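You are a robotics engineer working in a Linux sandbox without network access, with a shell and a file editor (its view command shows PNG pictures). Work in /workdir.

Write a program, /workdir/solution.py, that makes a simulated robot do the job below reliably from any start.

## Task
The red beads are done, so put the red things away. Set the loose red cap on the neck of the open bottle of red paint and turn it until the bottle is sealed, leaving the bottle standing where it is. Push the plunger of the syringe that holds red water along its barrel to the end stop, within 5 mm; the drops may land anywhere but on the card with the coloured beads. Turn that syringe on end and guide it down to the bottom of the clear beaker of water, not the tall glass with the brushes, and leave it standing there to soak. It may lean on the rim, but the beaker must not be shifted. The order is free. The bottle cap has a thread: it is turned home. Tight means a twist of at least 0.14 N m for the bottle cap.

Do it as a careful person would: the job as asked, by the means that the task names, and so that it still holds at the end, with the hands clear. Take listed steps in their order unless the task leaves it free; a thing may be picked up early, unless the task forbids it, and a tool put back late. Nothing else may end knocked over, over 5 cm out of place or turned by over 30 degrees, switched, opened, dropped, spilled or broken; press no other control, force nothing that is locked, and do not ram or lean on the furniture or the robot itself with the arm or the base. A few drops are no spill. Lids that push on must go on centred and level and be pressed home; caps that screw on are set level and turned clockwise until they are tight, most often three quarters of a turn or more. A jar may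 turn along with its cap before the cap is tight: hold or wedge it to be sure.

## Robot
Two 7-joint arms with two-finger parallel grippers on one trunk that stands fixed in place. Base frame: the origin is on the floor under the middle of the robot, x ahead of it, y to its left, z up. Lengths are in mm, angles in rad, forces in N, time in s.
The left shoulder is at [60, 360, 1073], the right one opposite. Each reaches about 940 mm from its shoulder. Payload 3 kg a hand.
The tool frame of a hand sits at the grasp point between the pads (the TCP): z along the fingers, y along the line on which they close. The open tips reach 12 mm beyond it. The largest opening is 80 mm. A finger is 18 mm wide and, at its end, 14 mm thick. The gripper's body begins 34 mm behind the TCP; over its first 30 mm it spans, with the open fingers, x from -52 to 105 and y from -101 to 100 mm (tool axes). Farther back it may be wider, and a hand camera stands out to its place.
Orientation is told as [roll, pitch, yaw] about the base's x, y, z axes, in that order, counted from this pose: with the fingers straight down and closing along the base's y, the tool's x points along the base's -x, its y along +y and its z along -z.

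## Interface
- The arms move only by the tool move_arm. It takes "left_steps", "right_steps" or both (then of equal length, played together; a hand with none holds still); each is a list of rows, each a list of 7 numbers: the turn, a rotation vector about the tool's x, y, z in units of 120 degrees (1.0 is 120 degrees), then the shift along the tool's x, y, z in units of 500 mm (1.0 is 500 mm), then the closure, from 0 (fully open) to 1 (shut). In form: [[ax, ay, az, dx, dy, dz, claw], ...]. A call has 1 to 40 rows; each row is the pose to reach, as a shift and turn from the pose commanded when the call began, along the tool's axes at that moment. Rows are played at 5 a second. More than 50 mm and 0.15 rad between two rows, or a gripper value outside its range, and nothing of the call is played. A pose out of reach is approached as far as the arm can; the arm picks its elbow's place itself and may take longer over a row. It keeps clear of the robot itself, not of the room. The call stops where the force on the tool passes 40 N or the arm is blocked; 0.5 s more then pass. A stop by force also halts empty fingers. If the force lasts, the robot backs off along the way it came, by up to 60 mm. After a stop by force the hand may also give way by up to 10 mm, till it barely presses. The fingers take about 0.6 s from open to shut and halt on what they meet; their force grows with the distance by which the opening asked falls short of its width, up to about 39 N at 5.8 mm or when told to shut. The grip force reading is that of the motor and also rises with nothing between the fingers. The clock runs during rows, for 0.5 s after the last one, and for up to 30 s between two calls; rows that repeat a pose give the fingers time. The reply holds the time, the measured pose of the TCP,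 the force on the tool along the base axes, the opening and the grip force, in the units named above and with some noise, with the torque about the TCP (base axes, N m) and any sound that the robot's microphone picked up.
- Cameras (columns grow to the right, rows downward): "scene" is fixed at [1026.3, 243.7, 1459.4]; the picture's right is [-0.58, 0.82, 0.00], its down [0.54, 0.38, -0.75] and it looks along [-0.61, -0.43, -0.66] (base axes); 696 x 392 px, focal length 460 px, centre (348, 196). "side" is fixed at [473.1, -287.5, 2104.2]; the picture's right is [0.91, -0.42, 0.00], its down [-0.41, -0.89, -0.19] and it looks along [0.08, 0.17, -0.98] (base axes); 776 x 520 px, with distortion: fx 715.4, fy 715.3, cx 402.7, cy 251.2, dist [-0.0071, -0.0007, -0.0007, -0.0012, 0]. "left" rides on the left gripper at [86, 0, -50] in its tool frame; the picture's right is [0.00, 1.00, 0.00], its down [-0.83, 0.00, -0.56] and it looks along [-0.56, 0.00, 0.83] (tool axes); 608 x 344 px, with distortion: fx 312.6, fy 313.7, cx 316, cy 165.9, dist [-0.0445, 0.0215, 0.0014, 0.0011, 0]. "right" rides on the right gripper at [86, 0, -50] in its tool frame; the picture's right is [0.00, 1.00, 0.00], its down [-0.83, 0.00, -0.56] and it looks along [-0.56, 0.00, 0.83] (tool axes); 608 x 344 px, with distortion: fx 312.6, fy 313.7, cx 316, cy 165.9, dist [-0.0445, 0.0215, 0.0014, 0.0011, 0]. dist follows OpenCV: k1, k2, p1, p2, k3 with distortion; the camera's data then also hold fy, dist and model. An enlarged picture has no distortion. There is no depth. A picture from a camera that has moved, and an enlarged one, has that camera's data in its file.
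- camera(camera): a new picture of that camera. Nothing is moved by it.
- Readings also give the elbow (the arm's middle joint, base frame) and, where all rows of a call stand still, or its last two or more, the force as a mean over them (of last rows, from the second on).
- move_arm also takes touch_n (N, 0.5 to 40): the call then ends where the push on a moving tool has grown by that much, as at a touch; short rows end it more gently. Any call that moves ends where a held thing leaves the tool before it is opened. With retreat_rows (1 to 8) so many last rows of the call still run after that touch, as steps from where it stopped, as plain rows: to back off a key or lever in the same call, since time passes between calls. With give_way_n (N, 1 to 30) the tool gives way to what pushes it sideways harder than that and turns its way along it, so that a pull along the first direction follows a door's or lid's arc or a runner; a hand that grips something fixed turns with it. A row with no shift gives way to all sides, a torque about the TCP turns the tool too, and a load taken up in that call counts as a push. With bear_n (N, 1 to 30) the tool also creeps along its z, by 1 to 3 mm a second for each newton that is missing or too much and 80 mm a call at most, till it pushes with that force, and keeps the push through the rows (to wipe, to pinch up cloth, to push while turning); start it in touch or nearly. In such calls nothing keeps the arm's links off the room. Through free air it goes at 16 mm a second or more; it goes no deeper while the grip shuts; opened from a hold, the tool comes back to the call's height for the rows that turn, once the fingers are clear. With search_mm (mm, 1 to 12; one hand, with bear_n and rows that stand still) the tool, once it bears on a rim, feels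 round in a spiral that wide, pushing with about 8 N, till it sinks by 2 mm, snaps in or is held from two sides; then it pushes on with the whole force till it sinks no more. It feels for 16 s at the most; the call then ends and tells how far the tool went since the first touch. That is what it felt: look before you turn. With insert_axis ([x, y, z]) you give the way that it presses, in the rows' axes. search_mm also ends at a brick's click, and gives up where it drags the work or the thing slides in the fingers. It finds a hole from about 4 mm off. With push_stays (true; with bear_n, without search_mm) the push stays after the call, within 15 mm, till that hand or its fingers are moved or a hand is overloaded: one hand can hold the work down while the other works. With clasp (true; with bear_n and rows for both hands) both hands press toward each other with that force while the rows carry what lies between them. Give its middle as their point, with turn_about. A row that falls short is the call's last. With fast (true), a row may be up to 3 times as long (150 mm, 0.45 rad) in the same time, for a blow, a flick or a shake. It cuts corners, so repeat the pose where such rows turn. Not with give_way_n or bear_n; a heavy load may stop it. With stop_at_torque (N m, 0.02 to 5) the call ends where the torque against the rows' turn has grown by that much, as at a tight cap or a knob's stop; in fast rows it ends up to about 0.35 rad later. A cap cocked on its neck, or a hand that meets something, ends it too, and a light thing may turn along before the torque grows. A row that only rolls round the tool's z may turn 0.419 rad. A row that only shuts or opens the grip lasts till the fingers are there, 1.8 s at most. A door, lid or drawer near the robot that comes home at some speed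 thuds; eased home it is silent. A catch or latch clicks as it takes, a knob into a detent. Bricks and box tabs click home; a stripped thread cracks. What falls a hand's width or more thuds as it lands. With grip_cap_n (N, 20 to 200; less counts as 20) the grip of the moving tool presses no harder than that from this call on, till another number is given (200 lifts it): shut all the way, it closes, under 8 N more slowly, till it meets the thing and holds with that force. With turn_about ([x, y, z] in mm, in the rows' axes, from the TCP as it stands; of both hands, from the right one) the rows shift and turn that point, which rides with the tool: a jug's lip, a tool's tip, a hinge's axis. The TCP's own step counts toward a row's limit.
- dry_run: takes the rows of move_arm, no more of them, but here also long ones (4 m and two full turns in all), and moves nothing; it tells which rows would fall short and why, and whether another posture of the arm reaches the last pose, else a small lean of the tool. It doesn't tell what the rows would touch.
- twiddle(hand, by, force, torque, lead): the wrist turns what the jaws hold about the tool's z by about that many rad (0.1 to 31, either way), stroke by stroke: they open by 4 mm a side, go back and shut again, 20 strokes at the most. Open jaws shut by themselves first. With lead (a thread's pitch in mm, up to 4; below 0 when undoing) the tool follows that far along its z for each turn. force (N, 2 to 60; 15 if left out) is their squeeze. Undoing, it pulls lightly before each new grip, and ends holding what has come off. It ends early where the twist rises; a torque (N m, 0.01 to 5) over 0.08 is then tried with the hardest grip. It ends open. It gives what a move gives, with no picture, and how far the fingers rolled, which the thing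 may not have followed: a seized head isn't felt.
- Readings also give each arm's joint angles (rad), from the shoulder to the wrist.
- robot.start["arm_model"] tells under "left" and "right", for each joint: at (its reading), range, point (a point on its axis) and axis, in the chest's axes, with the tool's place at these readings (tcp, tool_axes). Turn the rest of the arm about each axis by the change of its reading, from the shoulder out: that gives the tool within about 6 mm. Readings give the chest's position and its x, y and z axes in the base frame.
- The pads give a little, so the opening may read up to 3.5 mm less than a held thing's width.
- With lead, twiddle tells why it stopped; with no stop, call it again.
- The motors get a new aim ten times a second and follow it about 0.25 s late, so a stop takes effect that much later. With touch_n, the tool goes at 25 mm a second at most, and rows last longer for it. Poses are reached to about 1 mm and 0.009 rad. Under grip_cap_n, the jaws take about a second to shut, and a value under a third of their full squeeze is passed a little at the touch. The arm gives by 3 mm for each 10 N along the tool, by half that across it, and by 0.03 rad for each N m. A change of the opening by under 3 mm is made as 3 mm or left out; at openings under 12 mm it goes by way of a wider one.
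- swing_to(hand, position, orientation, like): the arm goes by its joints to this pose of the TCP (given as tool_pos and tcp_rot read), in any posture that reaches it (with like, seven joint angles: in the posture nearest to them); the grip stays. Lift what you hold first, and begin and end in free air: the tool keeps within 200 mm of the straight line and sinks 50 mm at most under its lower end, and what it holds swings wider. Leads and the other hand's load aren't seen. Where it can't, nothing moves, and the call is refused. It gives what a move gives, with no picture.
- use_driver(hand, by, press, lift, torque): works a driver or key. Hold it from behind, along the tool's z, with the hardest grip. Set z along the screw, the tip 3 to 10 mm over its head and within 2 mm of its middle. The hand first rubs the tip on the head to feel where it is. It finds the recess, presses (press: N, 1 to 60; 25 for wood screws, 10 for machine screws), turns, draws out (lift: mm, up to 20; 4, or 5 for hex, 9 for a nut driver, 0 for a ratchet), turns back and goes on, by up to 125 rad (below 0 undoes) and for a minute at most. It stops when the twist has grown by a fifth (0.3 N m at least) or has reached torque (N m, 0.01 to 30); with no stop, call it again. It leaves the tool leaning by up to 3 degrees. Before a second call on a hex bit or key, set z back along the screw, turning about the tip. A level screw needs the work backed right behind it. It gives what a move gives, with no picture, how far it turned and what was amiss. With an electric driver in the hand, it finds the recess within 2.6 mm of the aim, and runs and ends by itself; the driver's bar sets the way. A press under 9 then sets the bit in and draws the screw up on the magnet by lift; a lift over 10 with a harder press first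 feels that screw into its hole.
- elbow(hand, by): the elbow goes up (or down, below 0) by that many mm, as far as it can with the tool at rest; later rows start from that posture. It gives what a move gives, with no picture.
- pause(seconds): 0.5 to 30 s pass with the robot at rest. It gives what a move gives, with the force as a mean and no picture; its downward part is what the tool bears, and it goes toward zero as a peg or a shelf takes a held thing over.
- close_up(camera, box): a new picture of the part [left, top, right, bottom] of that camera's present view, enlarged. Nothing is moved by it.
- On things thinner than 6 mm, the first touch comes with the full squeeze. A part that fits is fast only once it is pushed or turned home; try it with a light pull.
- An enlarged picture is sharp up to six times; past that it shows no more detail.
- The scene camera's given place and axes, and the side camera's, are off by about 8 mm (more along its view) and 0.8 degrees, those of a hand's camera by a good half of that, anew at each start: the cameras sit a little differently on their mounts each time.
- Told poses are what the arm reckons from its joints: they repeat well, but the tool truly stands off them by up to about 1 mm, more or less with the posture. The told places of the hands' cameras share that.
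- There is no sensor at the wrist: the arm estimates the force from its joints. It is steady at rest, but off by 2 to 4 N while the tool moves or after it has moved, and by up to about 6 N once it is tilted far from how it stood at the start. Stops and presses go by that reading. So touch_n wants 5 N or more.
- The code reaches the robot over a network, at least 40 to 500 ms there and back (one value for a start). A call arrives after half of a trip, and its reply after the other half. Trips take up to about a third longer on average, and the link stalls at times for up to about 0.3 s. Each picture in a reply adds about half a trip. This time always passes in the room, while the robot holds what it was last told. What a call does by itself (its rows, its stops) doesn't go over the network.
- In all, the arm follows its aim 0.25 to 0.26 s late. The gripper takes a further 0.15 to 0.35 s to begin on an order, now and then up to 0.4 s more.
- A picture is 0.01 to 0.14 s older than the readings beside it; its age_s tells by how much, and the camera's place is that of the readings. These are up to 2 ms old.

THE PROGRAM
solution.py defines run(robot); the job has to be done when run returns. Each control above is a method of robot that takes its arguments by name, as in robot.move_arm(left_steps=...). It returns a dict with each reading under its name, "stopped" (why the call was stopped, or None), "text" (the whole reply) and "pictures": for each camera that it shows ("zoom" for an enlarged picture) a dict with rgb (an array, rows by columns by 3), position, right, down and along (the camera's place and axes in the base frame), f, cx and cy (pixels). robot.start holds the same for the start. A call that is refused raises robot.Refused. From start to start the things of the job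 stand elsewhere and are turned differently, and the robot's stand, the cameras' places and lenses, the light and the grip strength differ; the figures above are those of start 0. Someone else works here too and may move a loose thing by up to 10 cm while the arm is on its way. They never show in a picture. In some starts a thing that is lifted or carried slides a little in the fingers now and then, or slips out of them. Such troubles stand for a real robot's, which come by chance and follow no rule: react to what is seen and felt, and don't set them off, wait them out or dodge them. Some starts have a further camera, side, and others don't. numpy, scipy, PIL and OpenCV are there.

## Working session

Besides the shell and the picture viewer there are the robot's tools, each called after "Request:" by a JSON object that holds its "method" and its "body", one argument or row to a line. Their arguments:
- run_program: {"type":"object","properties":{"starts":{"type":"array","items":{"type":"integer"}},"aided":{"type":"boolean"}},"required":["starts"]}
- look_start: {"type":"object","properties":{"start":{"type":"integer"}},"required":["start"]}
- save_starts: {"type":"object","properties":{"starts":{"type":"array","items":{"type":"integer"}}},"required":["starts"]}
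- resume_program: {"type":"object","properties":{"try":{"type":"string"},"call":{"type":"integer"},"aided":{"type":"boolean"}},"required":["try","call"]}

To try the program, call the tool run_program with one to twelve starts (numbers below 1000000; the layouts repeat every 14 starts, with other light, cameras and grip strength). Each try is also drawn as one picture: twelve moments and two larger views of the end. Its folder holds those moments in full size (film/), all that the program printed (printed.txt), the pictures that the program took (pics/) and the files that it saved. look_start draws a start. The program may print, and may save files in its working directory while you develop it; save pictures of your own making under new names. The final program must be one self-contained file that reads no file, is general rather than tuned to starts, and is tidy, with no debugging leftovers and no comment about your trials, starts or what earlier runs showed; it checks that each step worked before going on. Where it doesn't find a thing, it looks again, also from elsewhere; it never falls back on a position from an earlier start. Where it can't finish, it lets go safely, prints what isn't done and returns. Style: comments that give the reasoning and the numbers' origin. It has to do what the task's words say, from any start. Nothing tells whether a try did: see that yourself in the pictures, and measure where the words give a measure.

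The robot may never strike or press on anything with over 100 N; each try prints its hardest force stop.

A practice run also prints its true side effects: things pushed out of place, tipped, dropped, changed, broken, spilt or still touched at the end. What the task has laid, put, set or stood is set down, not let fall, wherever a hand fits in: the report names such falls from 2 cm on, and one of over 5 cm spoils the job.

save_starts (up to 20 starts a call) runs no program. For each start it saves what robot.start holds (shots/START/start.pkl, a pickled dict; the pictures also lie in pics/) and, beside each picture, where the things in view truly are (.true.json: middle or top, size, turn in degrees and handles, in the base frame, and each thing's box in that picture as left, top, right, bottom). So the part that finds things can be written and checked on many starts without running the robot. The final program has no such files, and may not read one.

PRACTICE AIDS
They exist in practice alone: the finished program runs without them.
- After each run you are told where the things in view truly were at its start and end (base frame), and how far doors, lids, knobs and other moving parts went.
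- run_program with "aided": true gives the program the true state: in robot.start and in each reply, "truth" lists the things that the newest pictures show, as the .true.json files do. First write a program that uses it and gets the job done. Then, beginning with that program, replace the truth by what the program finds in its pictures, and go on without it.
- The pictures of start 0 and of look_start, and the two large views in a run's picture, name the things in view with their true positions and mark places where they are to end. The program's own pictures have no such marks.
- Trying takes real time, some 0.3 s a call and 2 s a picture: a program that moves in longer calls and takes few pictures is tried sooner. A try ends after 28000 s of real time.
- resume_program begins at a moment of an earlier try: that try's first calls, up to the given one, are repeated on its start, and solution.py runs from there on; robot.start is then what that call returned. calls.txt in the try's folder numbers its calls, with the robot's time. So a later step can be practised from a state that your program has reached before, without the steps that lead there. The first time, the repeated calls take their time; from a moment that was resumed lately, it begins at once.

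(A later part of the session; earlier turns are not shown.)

```bash
cd /workdir; ls; wc -l src/*.py; cat build.sh; ls runs | tail -30
```

```text
build.sh
dev
old
pics
runs
shots
solution.py
src
start0
tools
view
  183 src/a_view.py
  177 src/b_find.py
   93 src/c_calib.py
  185 src/d_hand.py
  671 src/e_job.py
 1309 total
#!/bin/sh
cd /workdir
cat src/a_view.py src/b_find.py src/c_calib.py src/d_hand.py src/e_job.py > solution.py
[ "$1" = dev ] && cat dev/wrap.py $2 >> solution.py
python3 -c "import ast;ast.parse(open('solution.py').read())" && wc -l solution.py
python3 tools/lint.py
021_start37
021_start38
021_start39
021_start40
021_start41
021_start42
022_start31
022_start32
022_start33
022_start34
022_start36
022_start37
022_start41
022_start42
023_start36
023_start37
023_start42
023_start43
023_start44
023_start45
023_start46
023_start47
024_start44
024_start46
024_start47
024_start48
024_start51
024_start53
024_start54
024_start55
```

```bash
cd /workdir; cat src/a_view.py src/d_hand.py
```

```text
"""Put the red things away: cap the paint bottle, empty the syringe, stand it in the beaker.

Everything is found with the two hand cameras, which first calibrate themselves on the
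texture of the table's felt. Each thing is looked at again just before it is touched,
and each step is checked by a picture, the grip width or the force before the next one.
Lengths are in mm, angles in rad, forces in N; places are in the robot's base frame.
"""
import math
from functools import cached_property, partial
from itertools import combinations, cycle, product
from typing import NamedTuple

import cv2
import numpy as np
from scipy.optimize import least_squares
from scipy.spatial.transform import Rotation

UP = np.array([0.0, 0.0, 1.0])
DOWN = np.diag([-1.0, 1.0, -1.0])       # the tool's axes at yaw 0, fingers straight down

# The hand as boxes in tool axes: body, the box on its back, camera, wrist.
HAND_BOXES = [[[-33, -102, -130], [33, 102, -34]], [[-53, -20, -130], [0, 20, -34]],
              [[0, -26, -110], [106, 26, -46]], [[-60, -60, -300], [60, 60, -100]]]
TIP = 12.0                              # the fingertips beyond the TCP

# Sizes of the things, measured in calibrated pictures.
CAP_RADIUS, CAP_BORE, CAP_HEIGHT = 14.0, 12.0, 16.0
CAP_SINK, THREAD_PITCH = 9.5, 3.0       # how far the cap goes over the neck before it threads
BOTTLE_RADIUS, BOTTLE_HEIGHT = 21.0, 110.0
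BEAKER_RADIUS, BEAKER_HEIGHT, BEAKER_FLOOR = 35.0, 95.0, 4.0
# Stations along the syringe, counted from the needle's tip, and its axis' height as it lies.
HUB, BARREL_FRONT, FLANGE, THUMB_REST = 32.5, 45.5, 111.0, 123.5
PLUNGER_TRAVEL = 53.0
AXIS_HEIGHT = 5.5

# The push with which the cap is turned. The felt holds the bottle with 6.3 mN m a newton,
# so it only begins to turn along at 0.2 N m, well above the 0.14 that count as tight;
# and the push stays under the robot's 40 N stop.
PRESS = 33


# ------------------------------------------------------------------ geometry and pictures

def vec(*numbers):
    return np.array(numbers, float)


def heading(angle):
    return vec(math.cos(angle), math.sin(angle), 0)


def compass(direction):
    return math.atan2(direction[1], direction[0])


def turn(rotation_vector):
    return Rotation.from_rotvec(rotation_vector).as_matrix()


def apart(a, b):
    """Distance of two places as seen from above."""
    return math.hypot(a[0] - b[0], a[1] - b[1])


def arc(radius, z, half_angle, count, middle=0.0):
    a = middle + np.linspace(-half_angle, half_angle, count)
    return np.stack([radius * np.cos(a), radius * np.sin(a), np.full(count, z)], 1)


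def level_grid(centre, half, step):
    """Level lattice of places round a centre; `half` is one half-width or (x, y)."""
    half_x, half_y = np.broadcast_to(half, 2)
    x, y = np.meshgrid(np.arange(-half_x, half_x + step / 2, step),
                       np.arange(-half_y, half_y + step / 2, step), indexing="ij")
    return centre + np.stack([x, y, np.zeros_like(x)], -1)


def sample(image, pixels):
    """Values of a float image at sub-pixel places (..., 2); NaN outside it."""
    flat = np.nan_to_num(pixels.reshape(-1, 2), nan=-9.0).astype(np.float32)
    rows = len(flat) // 1024 + 1            # cv2.remap takes no side over 32767
    values = cv2.remap(image, np.resize(flat, (rows, 1024, 2)), None, cv2.INTER_LINEAR,
                       borderValue=(np.nan,) * 4)
    return values.reshape(rows * 1024, -1)[:len(flat)].reshape(pixels.shape[:-1] + image.shape[2:])


def mean_seen(values, share=0.7):
    """Mean over the last axis; NaN where less than that share of it was in the picture."""
    seen = np.isfinite(values)
    mean = np.where(seen, values, 0).sum(-1) / np.maximum(seen.sum(-1), 1)
    return np.where(seen.mean(-1) >= share, mean, np.nan)


def ramp(values, low, high):
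    return np.clip((values - low) / (high - low), 0, 1)


class View:
    """A hand camera's picture. `mount` corrects the told place: shift and turn, camera axes."""

    FINGER_LINE = 0.26      # the fingertips begin this far (tangent) below the optical axis

    def __init__(self, picture, mount):
        self.rgb = np.asarray(picture["rgb"], np.float32)
        self.lowest = self.FINGER_LINE
        self.focal = vec(picture["f"], picture.get("fy", picture["f"]))
        self.centre = vec(picture["cx"], picture["cy"])
        self.dist = np.asarray(picture.get("dist", np.zeros(5)), float)
        told = np.column_stack([picture["right"], picture["down"], picture["along"]])
        self.told = np.asarray(picture["position"], float), Rotation.from_matrix(told).as_matrix()
        self.remount(mount)

    def remount(self, mount):
        self.position = self.told[0] + self.told[1] @ mount[:3]
        self.axes = self.told[1] @ turn(mount[3:])

    def whole(self):
        """The view with the fingers' part left in, for what is between them or right below."""
        self.lowest = math.inf
        return self

    def project(self, points):
        """Pixels of points; NaN where the fingers may hide them."""
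        p = (points - self.position) @ self.axes
        depth = np.where(p[..., 2] > 1, p[..., 2], np.nan)
        x, y = p[..., 0] / depth, p[..., 1] / depth
        r2 = x * x + y * y
        # Far outside the picture the lens polynomial would fold back into it.
        r2 = np.where((r2 < 3) & (y < self.lowest), r2, np.nan)
        k1, k2, p1, p2, k3 = self.dist
        gain = 1 + r2 * (k1 + r2 * (k2 + r2 * k3))
        bent = np.stack([x * gain + 2 * p1 * x * y + p2 * (r2 + 2 * x * x),
                         y * gain + p1 * (r2 + 2 * y * y) + 2 * p2 * x * y], -1)
        return bent * self.focal + self.centre

    def at(self, image, points):
        return sample(image, self.project(points))

    def rays(self, pixels):
        """Directions of pixels in the camera's own axes."""
        bent = ((np.asarray(pixels, float) - self.centre) / self.focal).reshape(-1, 1, 2)
        flat = cv2.undistortPoints(bent, np.eye(3), self.dist).reshape(-1, 2)
        return np.column_stack([flat, np.ones(len(flat))])

    def on_level(self, rays, z):
        d = rays @ self.axes.T
        return self.position + d * ((z - self.position[2]) / d[:, 2])[:, None]

    def around(self, places, pattern, axis=UP):
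        """A round thing's pattern (towards the camera, sideways, along its axis) at each place."""
        side = np.cross(axis, self.position - places)
        side /= np.linalg.norm(side, axis=-1, keepdims=True) + 1e-9
        frame = np.stack([np.cross(side, axis), side, np.broadcast_to(axis, side.shape)], -2)
        return places[..., None, :] + pattern @ frame

    # Colours are taken as ratios, so that they hardly change with the light.
    @cached_property
    def red(self):
        """Red plastic 0.5 to 0.7; the felt under 0.3, its shadows up to 0.45."""
        return (self.rgb[..., 0] - self.rgb[..., 1:].max(-1)) / (self.rgb[..., 0] + 20)

    @cached_property
    def pink(self):
        """The felt about 0.13 in warm and in cold light; white things and the floor near 0."""
        return self.rgb @ np.float32([1, -2, 1]) / (self.rgb @ np.float32([1, 2, 1]) + 40)

    @cached_property
    def blue(self):
        """The blue hub about 0.5; white in bluish light up to 0.3; the other hubs 0."""
        red, green, blue = np.moveaxis(self.rgb, -1, 0)
        return np.where(blue > green, blue - red, 0) / (blue + red + 70)

    @cached_property
    def light(self):
        return np.log(self.rgb.mean(-1) + 8)

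    @cached_property
    def dark_line(self):
        """How much darker than both sides a thin line is, a pixel wider than the line."""
        depth = cv2.morphologyEx(self.light, cv2.MORPH_BLACKHAT, np.ones((9, 9), np.uint8))
        return cv2.GaussianBlur(cv2.dilate(depth, np.ones((2, 2), np.uint8)), (0, 0), 0.7)


# ------------------------------------------------------------------ the hands

class Trouble(Exception):
    """A step did not work; the text tells what was seen or felt."""


class Lost(Trouble):
    """A thing is nowhere to be seen."""


class Blocked(Trouble):
    """The robot stopped a move by itself."""


class Pose(NamedTuple):
    """The TCP's place; the hand points down, turned by `yaw`, then tipped by `tilt`."""
    place: np.ndarray
    yaw: float
    tilt: np.ndarray = np.zeros(3)

    @property
    def axes(self):
        return turn(self.tilt) @ turn(self.yaw * UP) @ DOWN

    def shifted(self, by):
        return self._replace(place=self.place + by)

    def towards(self, goal, share):
        return Pose(*(a + (b - a) * share for a, b in zip(self, goal)))

    def at_height(self, z):
        return self._replace(place=vec(*self.place[:2], z))


class Hand:
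    """One arm with its gripper and camera."""

    def __init__(self, robot, side):
        self.robot, self.side = robot, side
        self.sign = 1 if side == "left" else -1
        self.shoulder = vec(60, 360 * self.sign, 1073)
        # How far the hand can yaw from the arm's bearing: the last joint's range, less 0.15.
        self.swings = sorted((-3.5 * self.sign, 1.93 * self.sign))
        self.mount = np.zeros(6)
        self.claw = 0.0
        self.holds = None       # "cap", "syringe" or, of the syringe, "flange"
        self.dropped = None
        self.partner = self
        self.read(robot.start, 0.0)

    def read(self, reply, near_yaw):
        """Take over a reply's readings. The yaw is counted on through whole turns."""
        axes = Rotation.from_euler("xyz", reply[self.side + "_tcp_rot"]).as_matrix() @ DOWN
        tilt = Rotation.align_vectors([axes[:, 2]], [-UP])[0].as_rotvec()
        level = turn(-tilt) @ axes @ DOWN
        yaw = near_yaw + math.remainder(math.atan2(level[1, 0], level[0, 0]) - near_yaw, math.tau)
        self.pose = Pose(vec(*reply[self.side + "_tool_pos"]), yaw, tilt)
        self.force = vec(*reply[self.side + "_force"])
        self.width = reply[self.side + "_grip_width"]

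    def bearing(self, place):
        return math.atan2(place[1] - self.shoulder[1], place[0] - self.shoulder[0])

    def yaws(self, place):
        return [self.bearing(place) + swing for swing in self.swings]

    def wrist_yaw(self, place, direction):
        """The yaw within the wrist's range which faces a direction; None if there is none."""
        low, high = self.yaws(place)
        yaw = low + (direction - low) % math.tau
        return yaw if yaw <= high else None

    def spare_reach(self, pose):
        """The wrist's centre is 207 behind and 88 beside the TCP and reaches 719."""
        along = pose.axes[:, 2]
        out = pose.place - 207 * along - self.shoulder
        aside = out - (out @ along) * along
        return 719 - np.linalg.norm(out - 88 * aside / np.linalg.norm(aside))

    def within_reach(self, pose):
        """A waypoint, drawn in towards the shoulder if the arm would be at full stretch."""
        while self.spare_reach(pose) < 4:
            pose = pose.shifted(-2 * heading(self.bearing(pose.place)))
        return pose

    def play(self, poses, **options):
        """Play poses as rows; True if a touch that was asked for ended them.

        The rows count from the measured pose, so that any load on the tool is kept.
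        """
        start, rows = self.pose, []
        for pose in poses:
            swing = Rotation.from_matrix(start.axes.T @ pose.axes).as_rotvec()
            shift = start.axes.T @ (pose.place - start.place)
            rows.append([*map(float, swing / (math.tau / 3)), *map(float, shift / 500), self.claw])
        try:
            reply = self.robot.move_arm(**{self.side + "_steps": rows}, **options)
        except self.robot.Refused as refusal:
            raise Trouble(f"a move of the {self.side} hand was refused ({refusal})") from None
        self.partner.read(reply, self.partner.pose.yaw)
        self.read(reply, (start.yaw + poses[-1].yaw) / 2)
        for hand in (self, self.partner):
            if hand.holds and hand.width < 4:
                hand.dropped, hand.holds = hand.holds, None
                raise Trouble(f"the {hand.side} hand lost its grip on the {hand.dropped}")
        asked = "touch_n" in options and "as was asked" in reply["text"]
        if reply["stopped"] and not asked:
            raise Blocked(reply["stopped"])
        return bool(reply["stopped"])

    def go(self, goal, step=45, **options):
        """Move in a straight line, in rows of `step` mm and 0.14 rad at the most."""
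        start = self.pose
        swing = abs(goal.yaw - start.yaw) + np.linalg.norm(goal.tilt - start.tilt)
        count = math.ceil(max(np.linalg.norm(goal.place - start.place) / step, swing / 0.14, 1))
        poses = [start.towards(goal, k / count) for k in range(1, count + 1)]
        # A row's turn counts from the call's start and has to stay under half a turn.
        leg = 20 if swing > 2.8 else 40
        return any(self.play(poses[k:k + leg], **options) for k in range(0, count, leg))

    def descend(self, goal):
        """Across first, then straight down."""
        self.go(goal.at_height(self.pose.place[2]))
        self.go(goal, step=30)

    def settle(self, goal, within=0.6):
        """Go to a pose and take out the millimetre by which a longer move misses it."""
        self.go(goal, step=25)
        for _ in range(4):
            if np.linalg.norm(self.pose.place - goal.place) < within:
                break
            # Only half the way: the joints' play makes a whole correction overshoot.
            self.go(self.pose.towards(goal, 0.5))
        if np.linalg.norm(self.pose.place - goal.place) > 2.5 or abs(self.pose.yaw - goal.yaw) > 0.1:
            raise Trouble(f"the {self.side} arm does not reach {goal.place.round()}")

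    def touch(self, way, newtons=5):
        """Move slowly along `way`; True if the tool met something."""
        return self.go(self.pose.shifted(way), step=2, touch_n=newtons)

    def open(self, width):
        self.holds, self.claw = None, 1 - width / 80
        self.play([self.pose])

    def shut(self):
        self.claw = 1.0
        self.play([self.pose])

    def grasp(self, name, width=None):
        """Shut the jaws on a thing, and check its width if it has to be held in one way."""
        self.shut()
        if self.width < 4 or (width and abs(self.width - width) > 2.2):
            found = self.width
            self.open(min(found + 15, 80))
            raise Trouble(f"the {self.side} hand closed to {found:.1f} mm, not on the {name}")
        self.holds = name

    def look(self):
        return View(self.robot.camera(camera=self.side)["pictures"][self.side], self.mount)


def leaning(place, yaw, lean):
    """A pose tipped about the closing line; with `lean` above 0 the camera's side goes down."""
    return Pose(place, yaw, -lean * heading(yaw + math.pi / 2))


def tips_below(lean):
    """Height of the TCP over a table that the fingertips, 18 mm wide, just press on."""
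    return TIP * math.cos(lean) + 9 * abs(math.sin(lean)) + 1


def hand_clearance(pose, opening, columns):
    """Least distance of the hand from upright columns (foot, radius, height)."""
    fingers = [[-10, -opening / 2 - 22, -34], [10, opening / 2 + 22, TIP]]
    boxes = np.array(HAND_BOXES + [fingers], float)
    least = math.inf
    for foot, radius, height in columns:
        shell = np.vstack([arc(radius, z, math.pi, 37) for z in np.linspace(0, height, 12)])
        points = ((foot + shell - pose.place) @ pose.axes)[:, None]
        outside = np.maximum(boxes[:, 0] - points, points - boxes[:, 1])
        distance = np.linalg.norm(outside.clip(0), axis=-1) + outside.max(-1).clip(max=0)
        least = min(least, distance.min())
    return least
```

```bash
cd /workdir; sed -n 1,360p src/e_job.py
```

```text
# ------------------------------------------------------------------ the job

class Grip(NamedTuple):
    """A way to pick a thing off the table, told in the thing's own frame."""
    back: float         # how far behind the syringe's hub the fingers close
    yaw: float          # the hand's yaw against the thing's heading
    lean: float         # the hand's lean as it picks the thing up
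    release: float      # and as it puts it down; the difference tips the thing over
    fit: bool           # whether the thing can be worked with in this grip


class Job:
    """The steps of the job, and what is known of the table and the things on it."""

    # Where the things can be: what the arms reach of the table, and 10 cm more.
    AREA_MIDDLE, AREA_HALF = (700, 0), (270, 600)
    # Poses (x, y from the hand's lane, z, yaw, tilt) that cover this area. The turned and
    # the tilted ones let the calibration tell the mount's errors apart.
    SURVEY = ((480, 0, 1100, 0, 0), (620, -60, 1050, 1.1, 0), (620, 0, 1060, 0, 0),
              (620, 60, 1050, -1.1, 0), (650, 0, 1020, 0, 0.4))
    REACH = 795         # from the shoulder, for a hand that points down at the table
    SCORES = {"bottle": bottle_score, "beaker": beaker_score}
    # A full match scores 1; these lie between the things' own scores and the clutter's.
    LEAST_SCORE = {"cap": 0.6, "bottle": 0.72, "beaker": 0.66, "syringe": 0.6}
    # What the hand must keep clear of: the bottle with its cap, the beaker with its spout.
    COLUMNS = {"bottle": (BOTTLE_RADIUS, BOTTLE_HEIGHT + 7),
               "beaker": (BEAKER_RADIUS + 4, BEAKER_HEIGHT)}
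    # The jaws' opening for a thing, and the width that they read on it (the pads give a little).
    JAWS = {"cap": (46, 26.7), "syringe": (36, 9.1), "flange": (32, 11.8)}
    # Heights of the TCP: the held cap, whose rim is 16 mm beyond it, 18 mm above the neck;
    # and the same cap seated on the neck.
    OVER_NECK, SEATED = BOTTLE_HEIGHT + 16 + 18, BOTTLE_HEIGHT + 16 - CAP_SINK
    HANDLE = (FLANGE + THUMB_REST) / 2      # the station where the syringe is held on end

    def __init__(self, robot):
        self.hands = [Hand(robot, side) for side in ("left", "right")]
        self.hands[0].partner, self.hands[1].partner = self.hands[::-1]
        self.table = 760.0      # an ordinary table; a first guess that need only be right to 3 cm
        self.survey_shifts = cycle((0, -50, 30))
        self.overview = []
        self.places = {}        # the foot of each thing; of the syringe, the place under its hub
        self.points = {"cap": UP}   # the way that the cap's top and the needle point; None: unknown
        self.grip = None
        self.threaded = 0.0     # the cap's turn on the thread
        self.undone = {"bottle": "the bottle is not sealed",
                       "plunger": "the plunger is not at its stop",
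                       "beaker": "the syringe does not stand in the beaker"}

    # ---- moving about

    def travel(self, hand, goal):
        """Go up, across above the bottle and the beaker, and down to the goal."""
        hanging = THUMB_REST if hand.holds == "flange" else 25
        height = self.table + BOTTLE_HEIGHT + 25 + hanging
        if hand.pose.place[2] < height - 5:
            hand.go(hand.within_reach(hand.pose.at_height(height)), step=35)
        hand.go(hand.within_reach(goal.at_height(max(height, goal.place[2]))))
        if goal.place[2] < height:
            hand.go(goal, step=35)

    def park(self, hand):
        """Take a hand high up on its own side, out of the other one's way."""
        parked = Pose(vec(450, 420 * hand.sign, 1130), 0.0)
        if np.linalg.norm(hand.pose.place - parked.place) > 15:
            self.travel(hand, parked)

    def foot(self, name):
        return vec(*self.places[name], self.table)

    def middle(self, name):
        return self.foot(name) - 45 * self.points[name] if name == "syringe" else self.foot(name)

    def distance(self, hand, name):
        return apart(hand.shoulder, self.middle(name))

    def set_table(self, z, hands):
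        """Take `z` as the table's height.

        Seen from above, an error of that height is the same as one of the camera's place
        along the tool (told here in camera axes), so the mounts go with it.
        """
        for hand in hands:
            hand.mount = hand.mount + (self.table - z) * vec(0, -0.56, 0.83, 0, 0, 0)
        self.table = z

    # ---- looking

    def survey(self):
        """Look the whole table over with both hands; the first time, calibrate as well."""
        shift, overview = next(self.survey_shifts), []
        for hand in self.hands:
            self.park(hand)
        for hand in self.hands:
            views = []
            for x, y, z, yaw, tilt in self.SURVEY:
                self.travel(hand, Pose(vec(x + shift, y + 240 * hand.sign, z), yaw, vec(0, tilt, 0)))
                views.append(hand.look())
            self.park(hand)
            overview += views
            if not self.overview:
                result = calibrate(views, self.table)
                if result is None:
                    raise Trouble(f"the {hand.side} camera's views of the felt do not agree")
                hand.mount, level = result
                self.set_table(level, self.hands[:self.hands.index(hand)])
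        self.overview = overview
        # Many views together make a weaker match trustworthy, and a close look follows anyway.
        self.note(overview, self.LEAST_SCORE, 0.38)

    def require(self, *names):
        """Survey the table, from other places each time, till these things have been seen."""
        for _ in range(3):
            if not all(name in self.places for name in names):
                self.survey()
        for name in names:
            if name not in self.places:
                raise Lost(f"the {name} is not to be seen")

    def note(self, views, names, least=None):
        """Bring the places of those things up to date that the views show; tell which."""
        seen, area = [], (vec(*self.AREA_MIDDLE, self.table), self.AREA_HALF)
        for name in sorted(names):
            if name == "syringe":
                place, needle, score = find_syringe(views, self.table)
            elif name == "cap":
                place, score = find_cap(views, *area, self.points["cap"])
                # The paint is as red as the cap.
                if "bottle" in self.places and all(
                        behind_bottle(view, place, self.foot("bottle")) for view in views):
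                    continue
            else:
                place, _ = best_place(views, self.SCORES[name], *area, 2.5)
                place, score = best_place(views, self.SCORES[name], place, 3, 0.5)
            if score >= (least or self.LEAST_SCORE[name]):
                seen.append(name)
                self.places[name] = place[:2]
                if name == "syringe":
                    self.points[name] = needle
        return seen

    def find(self, hand, name):
        """See a thing, and what stands round it, from high up; from other sides if need be."""
        self.park(hand.partner)
        for again in range(3):
            if again:
                self.survey()
            for swing in (0, 0.9, -0.9):
                yaw = hand.bearing(self.middle(name)) + swing
                self.travel(hand, Pose(self.middle(name) - 80 * heading(yaw) + 270 * UP, yaw))
                if name in self.note([hand.look()], {name, *self.COLUMNS}):
                    return
        raise Lost(f"the {name} is not to be seen")

    def hover(self, hand, name, height, swing):
        """Get right above the bottle or the beaker, even if it is moved meanwhile; the view."""
        for _ in range(4):
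            above = Pose(self.foot(name) + height * UP, hand.bearing(self.foot(name)) + swing)
            if apart(hand.pose.place, above.place) < 20:
                hand.go(above)
            else:
                self.travel(hand, above)
            view = hand.look()
            if not self.note([view], [name], 0.6):
                self.find(hand, name)
            elif apart(self.places[name], hand.pose.place) < 8:
                return view
        raise Trouble(f"the {hand.side} hand did not get above the {name}")

    def inspect_cap(self, hand):
        """Look at a fallen cap from four sides to learn how it lies."""
        foot, views = self.foot("cap"), []
        for swing in (-1.2, -0.4, 0.4, 1.2):
            self.travel(hand, Pose(foot + 160 * UP, hand.bearing(foot) + swing))
            views.append(hand.look())
        foot, self.points["cap"] = cap_lie(views, foot)
        self.places["cap"] = foot[:2]

    def free_spot(self, near, hands, without):
        """A place on bare felt, away from the other things and easy to reach."""
        step = 4
        grid = level_grid(vec(*self.AREA_MIDDLE, self.table), self.AREA_HALF, step)
        felt = bare_felt(self.overview, grid).astype(np.uint8)
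        room = step * cv2.distanceTransform(felt, cv2.DIST_L2, 5)

        def away(place):
            return np.linalg.norm((grid - place)[..., :2], axis=-1)

        # The tall things count as wider, since the hand's body has to stay clear of them too.
        for name, size in (("cap", 20), ("syringe", 80), ("bottle", 85), ("beaker", 100)):
            if name != without and name in self.places:
                room = np.minimum(room, away(self.middle(name)) - size)
        merit = np.minimum(room, 95) - 0.08 * away(near)
        for hand in hands:
            merit -= 3 * (away(hand.shoulder) - (self.REACH - 55)).clip(0)
        return grid[np.unravel_index(merit.argmax(), merit.shape)]

    # ---- picking up and putting down

    def grip_pose(self, hand, name, grip):
        """The hand's pose for a grip; None where the wrist cannot turn that way."""
        points = self.points[name]
        height = cap_middle(points) if name == "cap" else AXIS_HEIGHT
        aim = self.foot(name) - grip.back * points + height * UP
        yaw = hand.wrist_yaw(aim, compass(points) + grip.yaw)
        if yaw is None:
            return None
        pose = leaning(aim, yaw, grip.lean)
        # The thing lies 8 mm beyond the TCP, or as much more as keeps the tips off the table.
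        depth = max(8, (tips_below(grip.lean) + 0.6 - height) / math.cos(grip.lean))
        return pose.shifted(-depth * pose.axes[:, 2])

    def room_for(self, hand, name, pose):
        """The hand's clearance in a pose, with the jaws open for that thing."""
        if pose is None or hand.spare_reach(pose) < 0:
            return -math.inf
        columns = [(self.foot(other), *size) for other, size in self.COLUMNS.items()
                   if other in self.places]
        return hand_clearance(pose, self.JAWS[name][0], columns)

    def grips(self, name):
        leans = (0, 0.17, 0.3, 0.5, -0.3, -0.55, -0.75)     # any more and the hand meets the table
        if name == "syringe":
            # To work with: by the barrel's back half, with the camera over the needle.
            # Jaws that close on it askew turn it their way.
            return [Grip(station - HUB, yaw + skew, lean, lean,
                         yaw > 0 and skew == lean == 0 and station >= 70)
                    for station, yaw, skew, lean
                    in product((86, 78, 70, 62, 54), (math.pi, 0), (0, 0.6, -0.6), leans)]
        top, all_round = self.points["cap"][2], np.arange(0, math.tau, 0.1)
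        grips = [Grip(0, yaw, lean, lean, top > 0 and lean == 0)
                 for yaw, lean in product(all_round, leans)]
        if top <= 0:
            # A fallen cap is tipped as far as the hand can lean, and settles by itself:
            # from its side on to its rim, from upside down on to its side.
            for release, side_yaw in ((-0.85, math.pi), (0.6, 0)):
                grips += [Grip(0, yaw, lean, release, False)
                          for yaw, lean in product(all_round if top else [side_yaw], leans)
                          if abs(release - lean) > 0.8]
        return grips

    def choose_grip(self, hand, name):
        """The grip to work with if the hand has room for it; else one to move the thing by."""
        def merit(grip):
            pose = self.grip_pose(hand, name, grip)
            room = self.room_for(hand, name, pose)
            if room < 4:
                return -math.inf
            return (min(room, 22) + 30 * (grip.fit and room > 8) + 40 * abs(grip.lean - grip.release)
                    + grip.back / 20 - 8 * abs(grip.lean) - abs(pose.yaw - hand.pose.yaw))

        grip = max(self.grips(name), key=merit)
        if merit(grip) == -math.inf:
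            raise Trouble(f"the {hand.side} hand has no room to grip the {name}")
        return grip

    def pick(self, hand, name):
        """Pick a thing up. False if it no longer lay where the grip was planned."""
        self.find(hand, name)
        if self.distance(hand, name) > max(self.REACH, self.distance(hand.partner, name)):
            return False
        if self.points[name] is None:
            self.inspect_cap(hand)
        self.grip = grip = self.choose_grip(hand, name)
        hand.open(self.JAWS[name][0])
        pose = planned = self.grip_pose(hand, name, grip)
        for rise in (145, 45) if grip.fit else (145,):
            above = Pose(pose.place + rise * UP, pose.yaw)
            if rise > BOTTLE_HEIGHT:
                # The camera looks back under the hand, so from high up the hand stands off a little.
                self.travel(hand, above.shifted(25 * above.axes[:, 0]))
            else:
                hand.descend(above)
            seen = self.note([hand.look()], {name, *self.COLUMNS})
            pose = self.grip_pose(hand, name, grip)
            if (name not in seen or self.room_for(hand, name, pose) < 3
                    or apart(pose.place, planned.place) > 12):
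                return False
        if not grip.fit:
            hand.descend(pose.shifted(35 * UP))
        hand.settle(pose.shifted(12 * UP))
        # The fingertips feel for the table on both sides of the thing.
        met = hand.touch((self.table + tips_below(grip.lean) - 8 - hand.pose.place[2]) * UP)
        error = hand.pose.place[2] - tips_below(grip.lean) - self.table
        if not met or abs(error) > 5.5:
            raise Trouble(f"the fingers did not meet the table beside the {name}")
        if grip.lean == 0:
            self.set_table(self.table + error, self.hands)
        hand.settle(pose.shifted(error * UP))
        hand.grasp(name, self.JAWS[name][1] if grip.fit else None)
        if name == "cap" and self.points[name][2] < 1:
            self.points[name] = None
        return True

    def put_down(self, hand, *other_hands):
        """Set what the hand holds on a free spot, lying as it is best picked again."""
        held = hand.holds
        name = "cap" if held == "cap" else "syringe"
        lean = -1.1 if held == "flange" else self.grip.release
        spot = self.free_spot(self.middle(name), [hand, *other_hands], name)
        # Best the hand leans in towards its shoulder, and a syringe lies across the table.
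        best = hand.bearing(spot) + math.pi * (lean < 0)
        if held == "syringe":
            best = hand.sign * math.pi / 2 - self.grip.yaw

        def merit(yaw):
            room = self.room_for(hand, name, leaning(spot + 20 * UP, yaw, lean))
            return min(room, 30) - 8 * abs(math.remainder(yaw - best, math.tau))

        yaw = max(np.linspace(*hand.yaws(spot), 60), key=merit)
        self.travel(hand, leaning(spot + (65 if held == "flange" else 40) * UP, yaw, lean))
        hand.touch(-45 * UP)
        self.places[name] = spot[:2]
        if name == "syringe":
            self.points[name] = heading(yaw)
        hand.open(self.JAWS[held][0])
        hand.go(hand.pose.shifted(40 * UP), step=20)

    def take(self, hand, name):
        """Get a thing into the grip to work with, first moving it into the open if need be."""
        for _ in range(8):
            mover = min((hand, hand.partner), key=lambda h: max(self.distance(h, name), self.REACH))
            if self.pick(mover, name):
                if self.grip.fit and mover is hand:
                    return
                self.put_down(mover, hand)
        raise Trouble(f"the {name} could not be taken")

    # ---- the cap

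    def close_bottle(self):
        self.require("cap", "bottle")
        hand = min(self.hands, key=lambda h: max(self.distance(h, "bottle"),
                                                 min(self.distance(h, "cap"), self.REACH)))
        # The bottle comes first, since it trims the camera for gripping the cap in its middle.
        self.find(hand, "bottle")
        hand.open(self.JAWS["cap"][0])
        scores = [seated_cap(view, self.foot("bottle"))[1] for view in self.sight_neck(hand)]
        if min(scores) > 0.85:
            rest = self.regrip(hand)
        else:
            if max(scores) > 0.6:
                self.pluck_cap(hand)
            self.take(hand, "cap")
            rest = self.seat_cap(hand)
        self.tighten(hand, rest)
        self.leave_bottle(hand)
        print(f"The cap is tight after {math.degrees(self.threaded):.0f} degrees.")
        del self.undone["bottle"]

    def pluck_cap(self, hand):
        """Put a cap that has fallen on to the neck's rim back on the table."""
        # The fingertips stay 2 mm above the rim, so that they cannot pinch the bottle.
        hand.settle(hand.pose.at_height(self.table + BOTTLE_HEIGHT + TIP + 2))
        hand.grasp("cap")
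        self.grip, self.points["cap"] = Grip(0, 0, 0, 0, False), None
        self.put_down(hand)

    def leave_bottle(self, hand):
        """Lift the open hand off and see that the capped bottle stands still."""
        round_cap = hand.pose
```

```bash
cd /workdir; sed -n 361,700p src/e_job.py
```

```text
        for _ in range(3):
            hand.go(hand.within_reach(round_cap.at_height(self.table + self.OVER_NECK)), step=15)
            tops, scores = zip(*(seated_cap(hand.look(), self.foot("bottle")) for _ in range(3)))
            if max(scores) < 0.7:
                raise Trouble("the cap is not to be seen on the bottle")
            if all(apart(*pair) < 1 for pair in combinations(tops, 2)):
                return
            hand.go(round_cap, step=15)
            self.ease_off(hand)

    def ease_off(self, hand):
        """Let go of the cap by way of a narrow gap.

        A bottle that is left a degree off its upright rolls round on its rim and wanders;
        between pads 1.5 mm away it comes to rest.
        """
        hand.open(2 * CAP_RADIUS + 3)
        hand.play([hand.pose] * 7)
        hand.open(self.JAWS["cap"][0])

    def sight_neck(self, hand):
        """Fix the bottle's place by two views of its neck, and end with the wrist wound back.

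        This close, the calibration leaves the camera an error of up to 3 mm. Between opposite
        sides it changes its sign, so it cancels, and the mount is trimmed by it.
        """
        for _ in range(4):
            views, necks = [], []
            for back in (math.pi, 0):
                views.append(self.hover(hand, "bottle", self.OVER_NECK, hand.swings[1] - back))
                neck, edge = best_place(views[-1:], collar_edge, self.foot("bottle"), 4, 0.1)
                necks.append(neck if edge > 0.15 else self.foot("bottle"))
            error = (necks[1] - necks[0]) / 2
            if np.linalg.norm(error) < 4.5:
                hand.mount = hand.mount - vec(*(error @ views[1].axes), 0, 0, 0)
                self.places["bottle"] = (necks[1] - error)[:2]
                return views
        raise Trouble("the bottle does not stand still")

    def seat_cap(self, hand):
        """Set the cap level on the neck, with the wrist wound back for the turn.

        Tells the force reading of the free hand, from which the push is counted.
        """
        for _ in range(4):
            view = self.sight_neck(hand)[-1]
            depth = cap_depth(view.whole(), hand.pose)
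            on_rim = Pose(self.foot("bottle") + (BOTTLE_HEIGHT + depth) * UP, hand.pose.yaw)
            hand.settle(on_rim.shifted(5 * UP), 0.4)
            rest = hand.force
            for swing in (0, 1, -1, None):
                if not hand.touch((on_rim.place[2] - CAP_SINK - 6 - hand.pose.place[2]) * UP, 6):
                    break
                if hand.pose.place[2] < on_rim.place[2] - CAP_SINK / 2:
                    # From here on the cap belongs to the bottle and would lift it.
                    hand.holds, self.points["cap"], self.threaded = None, None, 0.0
                    self.places["bottle"] = hand.pose.place[:2]
                    return rest
                if swing is not None:
                    self.hook_cap(hand, depth, -heading(hand.bearing(on_rim.place) + swing))
            hand.go(on_rim.shifted(18 * UP), step=10)
        raise Trouble("the cap did not go over the neck")

    @staticmethod
    def hook_cap(hand, depth, side):
        """Bring a cap that stands on the neck's rim over the neck.

        The play is under a millimetre, and rubbing would only drag the light bottle along.
        So the cap is tipped, its low side is sunk outside the neck and drawn against it,
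        and it is levelled again, 3 mm deep and well above the thread. That takes up 2 mm
        of error in any direction.
        """
        top, yaw = hand.pose.place - depth * UP, hand.pose.yaw

        def pose(tip, outward, sunk):
            tilt = tip * np.cross(UP, side)
            low_edge = turn(tilt) @ (CAP_BORE * side - depth * UP)
            # The wound-back wrist needs slack to tip, so it unwinds by as much.
            return Pose(top + (CAP_BORE + outward) * side - sunk * UP - low_edge, yaw - tip, tilt)

        way = ((0, 0, 0), (0, 0, -3), (0.35, 2.5, -3), (0.35, 2.5, 3), (0.35, -2, 3),
               (0, -2, 3), (0, 0, 3))
        rows = [pose(*row) for a, b in zip(way, way[1:]) for row in np.linspace(a, b, 7)[1:]]
        if hand.play(rows, touch_n=10) or np.linalg.norm(hand.pose.tilt) > 0.05:
            hand.go(hand.pose.shifted(8 * UP))
            hand.go(pose(0, 0, -4))

    def tighten(self, hand, rest):
        """Turn the cap while pressing the bottle on the felt, till the bottle turns too."""
        for _ in range(4):
            if self.stroke(hand, rest):
                # A cap that binds within the first half turn is not home but cocked.
                if self.threaded < 2.5:
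                    break
                return
            rest = self.regrip(hand)
        raise Trouble("the cap did not come tight")

    def regrip(self, hand):
        """Wind the open hand back and grip the cap on the bottle; the free hand's force."""
        place = self.foot("bottle") + (self.SEATED - THREAD_PITCH * self.threaded / math.tau) * UP
        hand.open(self.JAWS["cap"][0])
        hand.settle(Pose(place, hand.pose.yaw))
        hand.settle(Pose(place, hand.yaws(place)[1]))
        rest = hand.force
        hand.grasp("cap", self.JAWS["cap"][1])
        hand.holds = None
        return rest

    def press(self, hand, rest, newtons, roll=0.0):
        """A step towards pressing straight down with that force, turning by `roll`."""
        felt = hand.force - rest
        astray = hand.pose.place[:2] - self.places["bottle"]
        # The arm gives by 0.3 mm a newton along the tool and by half that across it. Yielding
        # to most of the side force, with a weak pull to the middle, keeps the bottle upright.
        # As the load comes off, the side force that is read is only the joints' friction.
        aside = 0.1 * felt[:2] - 0.15 * astray if newtons else -0.5 * astray
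        shift = vec(*aside, np.clip(0.3 * (felt[2] - newtons), -3, 4))
        hand.go(Pose(hand.pose.place + shift, hand.pose.yaw + roll))

    def stroke(self, hand, rest):
        """Turn the cap as far as the wrist goes and let go; True if the cap is home.

        The torque reading is too coarse for 0.14 N m, so the label is watched instead:
        the cap is home once the pressed bottle has followed it for three steps.
        """
        def label():
            return label_strip(hand.look(), vec(*hand.pose.place[:2], self.table))

        def pressed():
            return (hand.force - rest)[2] > force - 4

        step, force, strip = 0.2, PRESS, label()
        last_yaw, dragged, following = hand.yaws(hand.pose.place)[0], 0.0, 0
        try:
            for _ in range(70):
                slid_up = hand.pose.place[2] < self.table + self.SEATED - 7
                if following == 3 or hand.pose.yaw < last_yaw + step or slid_up:
                    break
                if apart(hand.pose.place, self.places["bottle"]) > 6:
                    raise Trouble("the bottle leans or slides under the push")
                yaw = hand.pose.yaw
                try:
                    self.press(hand, rest, force, -step * pressed())
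                except Blocked:
                    force = max(force - 1, 30)
                rolled = yaw - hand.pose.yaw
                if rolled > step / 2:
                    before, strip = strip, label()
                    turned = label_turn(before, strip) or 0.0
                    turned *= turned > 0.05      # less is the match's own scatter
                    dragged += turned
                    self.threaded += rolled - turned
                    following = following + 1 if turned > 0.7 * rolled and pressed() else 0
            return following == 3
        finally:
            self.release_cap(hand, rest, dragged)

    def release_cap(self, hand, rest, turn_back):
        """Take the load off, turn the bottle back to how it stood, and let go."""
        self.places["bottle"] = hand.pose.place[:2]
        for _ in range(10):
            if (hand.force - rest)[2] > 3:
                self.press(hand, rest, 0)
        if turn_back:
            hand.go(Pose(vec(*self.places["bottle"], hand.pose.place[2]), hand.pose.yaw + turn_back))
        self.ease_off(hand)

    # ---- the syringe

    def soak_syringe(self):
        """One hand holds the barrel; the other pushes the plunger and takes the syringe on end."""
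        self.require("syringe", "beaker")
        taker = next((hand for hand in self.hands if hand.holds == "flange"), None)
        if taker is None:
            taker = min(self.hands, key=lambda h: max(
                self.distance(h, "beaker"), min(self.distance(h.partner, "syringe"), self.REACH)))
            self.take(taker.partner, "syringe")
            self.empty_syringe(taker.partner, taker)
            self.hand_over(taker.partner, taker)
        self.stand_in_beaker(taker)

    def sight_hub(self, holder):
        """Correct the grip by where the hub is seen; the syringe may slide in the fingers."""
        ahead, aside, _ = holder.pose.axes.T
        shift = hub_shift(holder.look().whole(), self.on_syringe(holder, HUB).place, ahead, aside)
        if shift is None or abs(shift) > 10:
            raise Trouble("the syringe is out of place in the fingers")
        self.grip = self.grip._replace(back=self.grip.back + shift)

    def on_syringe(self, holder, station):
        """The other hand's pose with its TCP at a station, pointing along the held syringe."""
        ahead, _, deep = holder.pose.axes.T
        place = holder.pose.place + (self.grip.back + HUB - station) * ahead + 8 * deep
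        return Pose(place, 0.0, vec(holder.sign * math.pi / 4, 0, 0))

    def empty_syringe(self, holder, taker):
        """Push the plunger home with the other hand's shut fingers.

        The hands lean by 45 degrees, each from its own side. The needle then points down at
        bare felt and across the table, never out towards the card with the beads.
        """
        spot, side = self.free_spot(vec(620, 0, 0), self.hands, "syringe"), holder.sign
        self.travel(holder, Pose(spot + 190 * UP, -side * math.pi / 2, vec(-side * math.pi / 4, 0, 0)))
        self.sight_hub(holder)
        taker.shut()
        self.travel(taker, self.on_syringe(holder, THUMB_REST + PLUNGER_TRAVEL + TIP + 60))
        taker.settle(self.on_syringe(holder, THUMB_REST + PLUNGER_TRAVEL + TIP + 6), 0.8)
        short = math.inf
        for newtons in (10, 15, 20, 27):
            # The way goes on past the stop by what the two arms give.
            beyond = self.on_syringe(holder, THUMB_REST + TIP - 8 - 0.8 * newtons)
            met = taker.touch(beyond.place - taker.pose.place, newtons)
            self.sight_hub(holder)
            stop = self.on_syringe(holder, THUMB_REST + TIP)
            before, short = short, (stop.place - taker.pose.place) @ taker.pose.axes[:, 2]
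            if not met or short < -7:
                raise Trouble("the fingers missed the plunger")
            # The two arms and the camera together can be 4 mm off. So a little more than
            # is due also counts as the stop, once a harder push gains nothing.
            if short < 2.5 or before - 1.5 < short < 6:
                print(f"The plunger meets its stop {short:+.1f} mm from where it is due.")
                self.undone.pop("plunger", None)
                return
        raise Trouble(f"the plunger sticks {short:.0f} mm before its stop")

    def hand_over(self, holder, taker):
        """The pushing hand takes the syringe by its flange and thumb rest, along its fingers."""
        taker.go(self.on_syringe(holder, THUMB_REST + TIP + 15))
        taker.open(self.JAWS["flange"][0])
        taker.go(self.on_syringe(holder, self.HANDLE), step=8)
        taker.settle(self.on_syringe(holder, self.HANDLE), 1.2)
        taker.grasp("flange", self.JAWS["flange"][1])
        holder.open(self.JAWS["syringe"][0])
        ahead, _, deep = holder.pose.axes.T
        holder.go(holder.pose.shifted(30 * ahead - 70 * deep), step=25)

    def stand_in_beaker(self, hand):
        """Lower the hanging syringe till the needle meets the bottom, and let it lean."""
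        self.find(hand, "beaker")
        self.hover(hand, "beaker", self.HANDLE + BEAKER_HEIGHT + 15, 0)
        stood = self.foot("beaker")
        bottom = Pose(stood + (self.HANDLE + BEAKER_FLOOR) * UP, hand.pose.yaw)
        hand.go(bottom.shifted(25 * UP), step=15)
        if best_place([hand.look().whole()], beaker_score, stood, 10, 0.5)[1] < 0.35:
            raise Trouble("the beaker is no longer under the hand")
        if not hand.touch(-37 * UP):
            raise Trouble("the needle did not meet the beaker's bottom")
        # In two steps, so that the syringe leans on a finger first and is eased to the rim.
        hand.open(24)
        hand.open(70)
        hand.go(hand.pose.shifted(60 * UP), step=15)
        self.places["syringe"] = stood[:2]
        # The hub is paler under water, and from one side the flange hides it.
        for swing in (0, 1.2, -1.2):
            hand.go(hand.pose._replace(yaw=bottom.yaw + swing))
            view = hand.look()
            hubs = blue_spots(view, self.table + BEAKER_FLOOR + HUB, 0.23)
            if any(apart(hub, stood) < BEAKER_RADIUS for hub in hubs):
                self.undone.pop("beaker")
                if self.note([view], ["beaker"]) and apart(self.places["beaker"], stood) > 5:
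                    print("The beaker has shifted.")
                return
        raise Trouble("the syringe is not to be seen in the beaker")

    # ---- after a trouble

    def clear_hands(self, keep):
        """Take the hands out of the way, an empty one first, and set down what they hold."""
        for hand in sorted(self.hands, key=lambda h: h.holds is not None):
            if hand.dropped:
                name, hand.dropped = "cap" if hand.dropped == "cap" else "syringe", None
                self.places[name] = hand.pose.place[:2]
                if name == "cap":
                    self.points[name] = None
            if hand.holds is None and hand.pose.place[2] < self.table + 290:
                if hand.claw == 1 and hand.width > 4:
                    hand.open(hand.width + 18)
                hand.go(hand.within_reach(hand.pose.shifted(-30 * hand.pose.axes[:, 2])), step=20)
            elif hand.holds not in (None, keep):
                self.put_down(hand)
            self.park(hand)

    def tidy(self, keep=None):
        for _ in range(3):
            try:
                return self.clear_hands(keep)
            except Trouble as trouble:
                print(f"While clearing the hands, {trouble}.")

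    def attempt(self, step):
        """Do a step, beginning it anew after each trouble, and leave the hands empty and clear."""
        for _ in range(6):
            try:
                step()
                break
            except Trouble as trouble:
                print(f"Trouble: {trouble}.")
                if isinstance(trouble, Lost):
                    break
                # A syringe that hangs from the hand is ready for the beaker as it is.
                self.tidy(keep="flange")
        self.tidy()


def run(robot):
    job = Job(robot)
    job.attempt(job.close_bottle)
    job.attempt(job.soak_syringe)
    for what in job.undone.values():
        print(f"Not done: {what}.")
```

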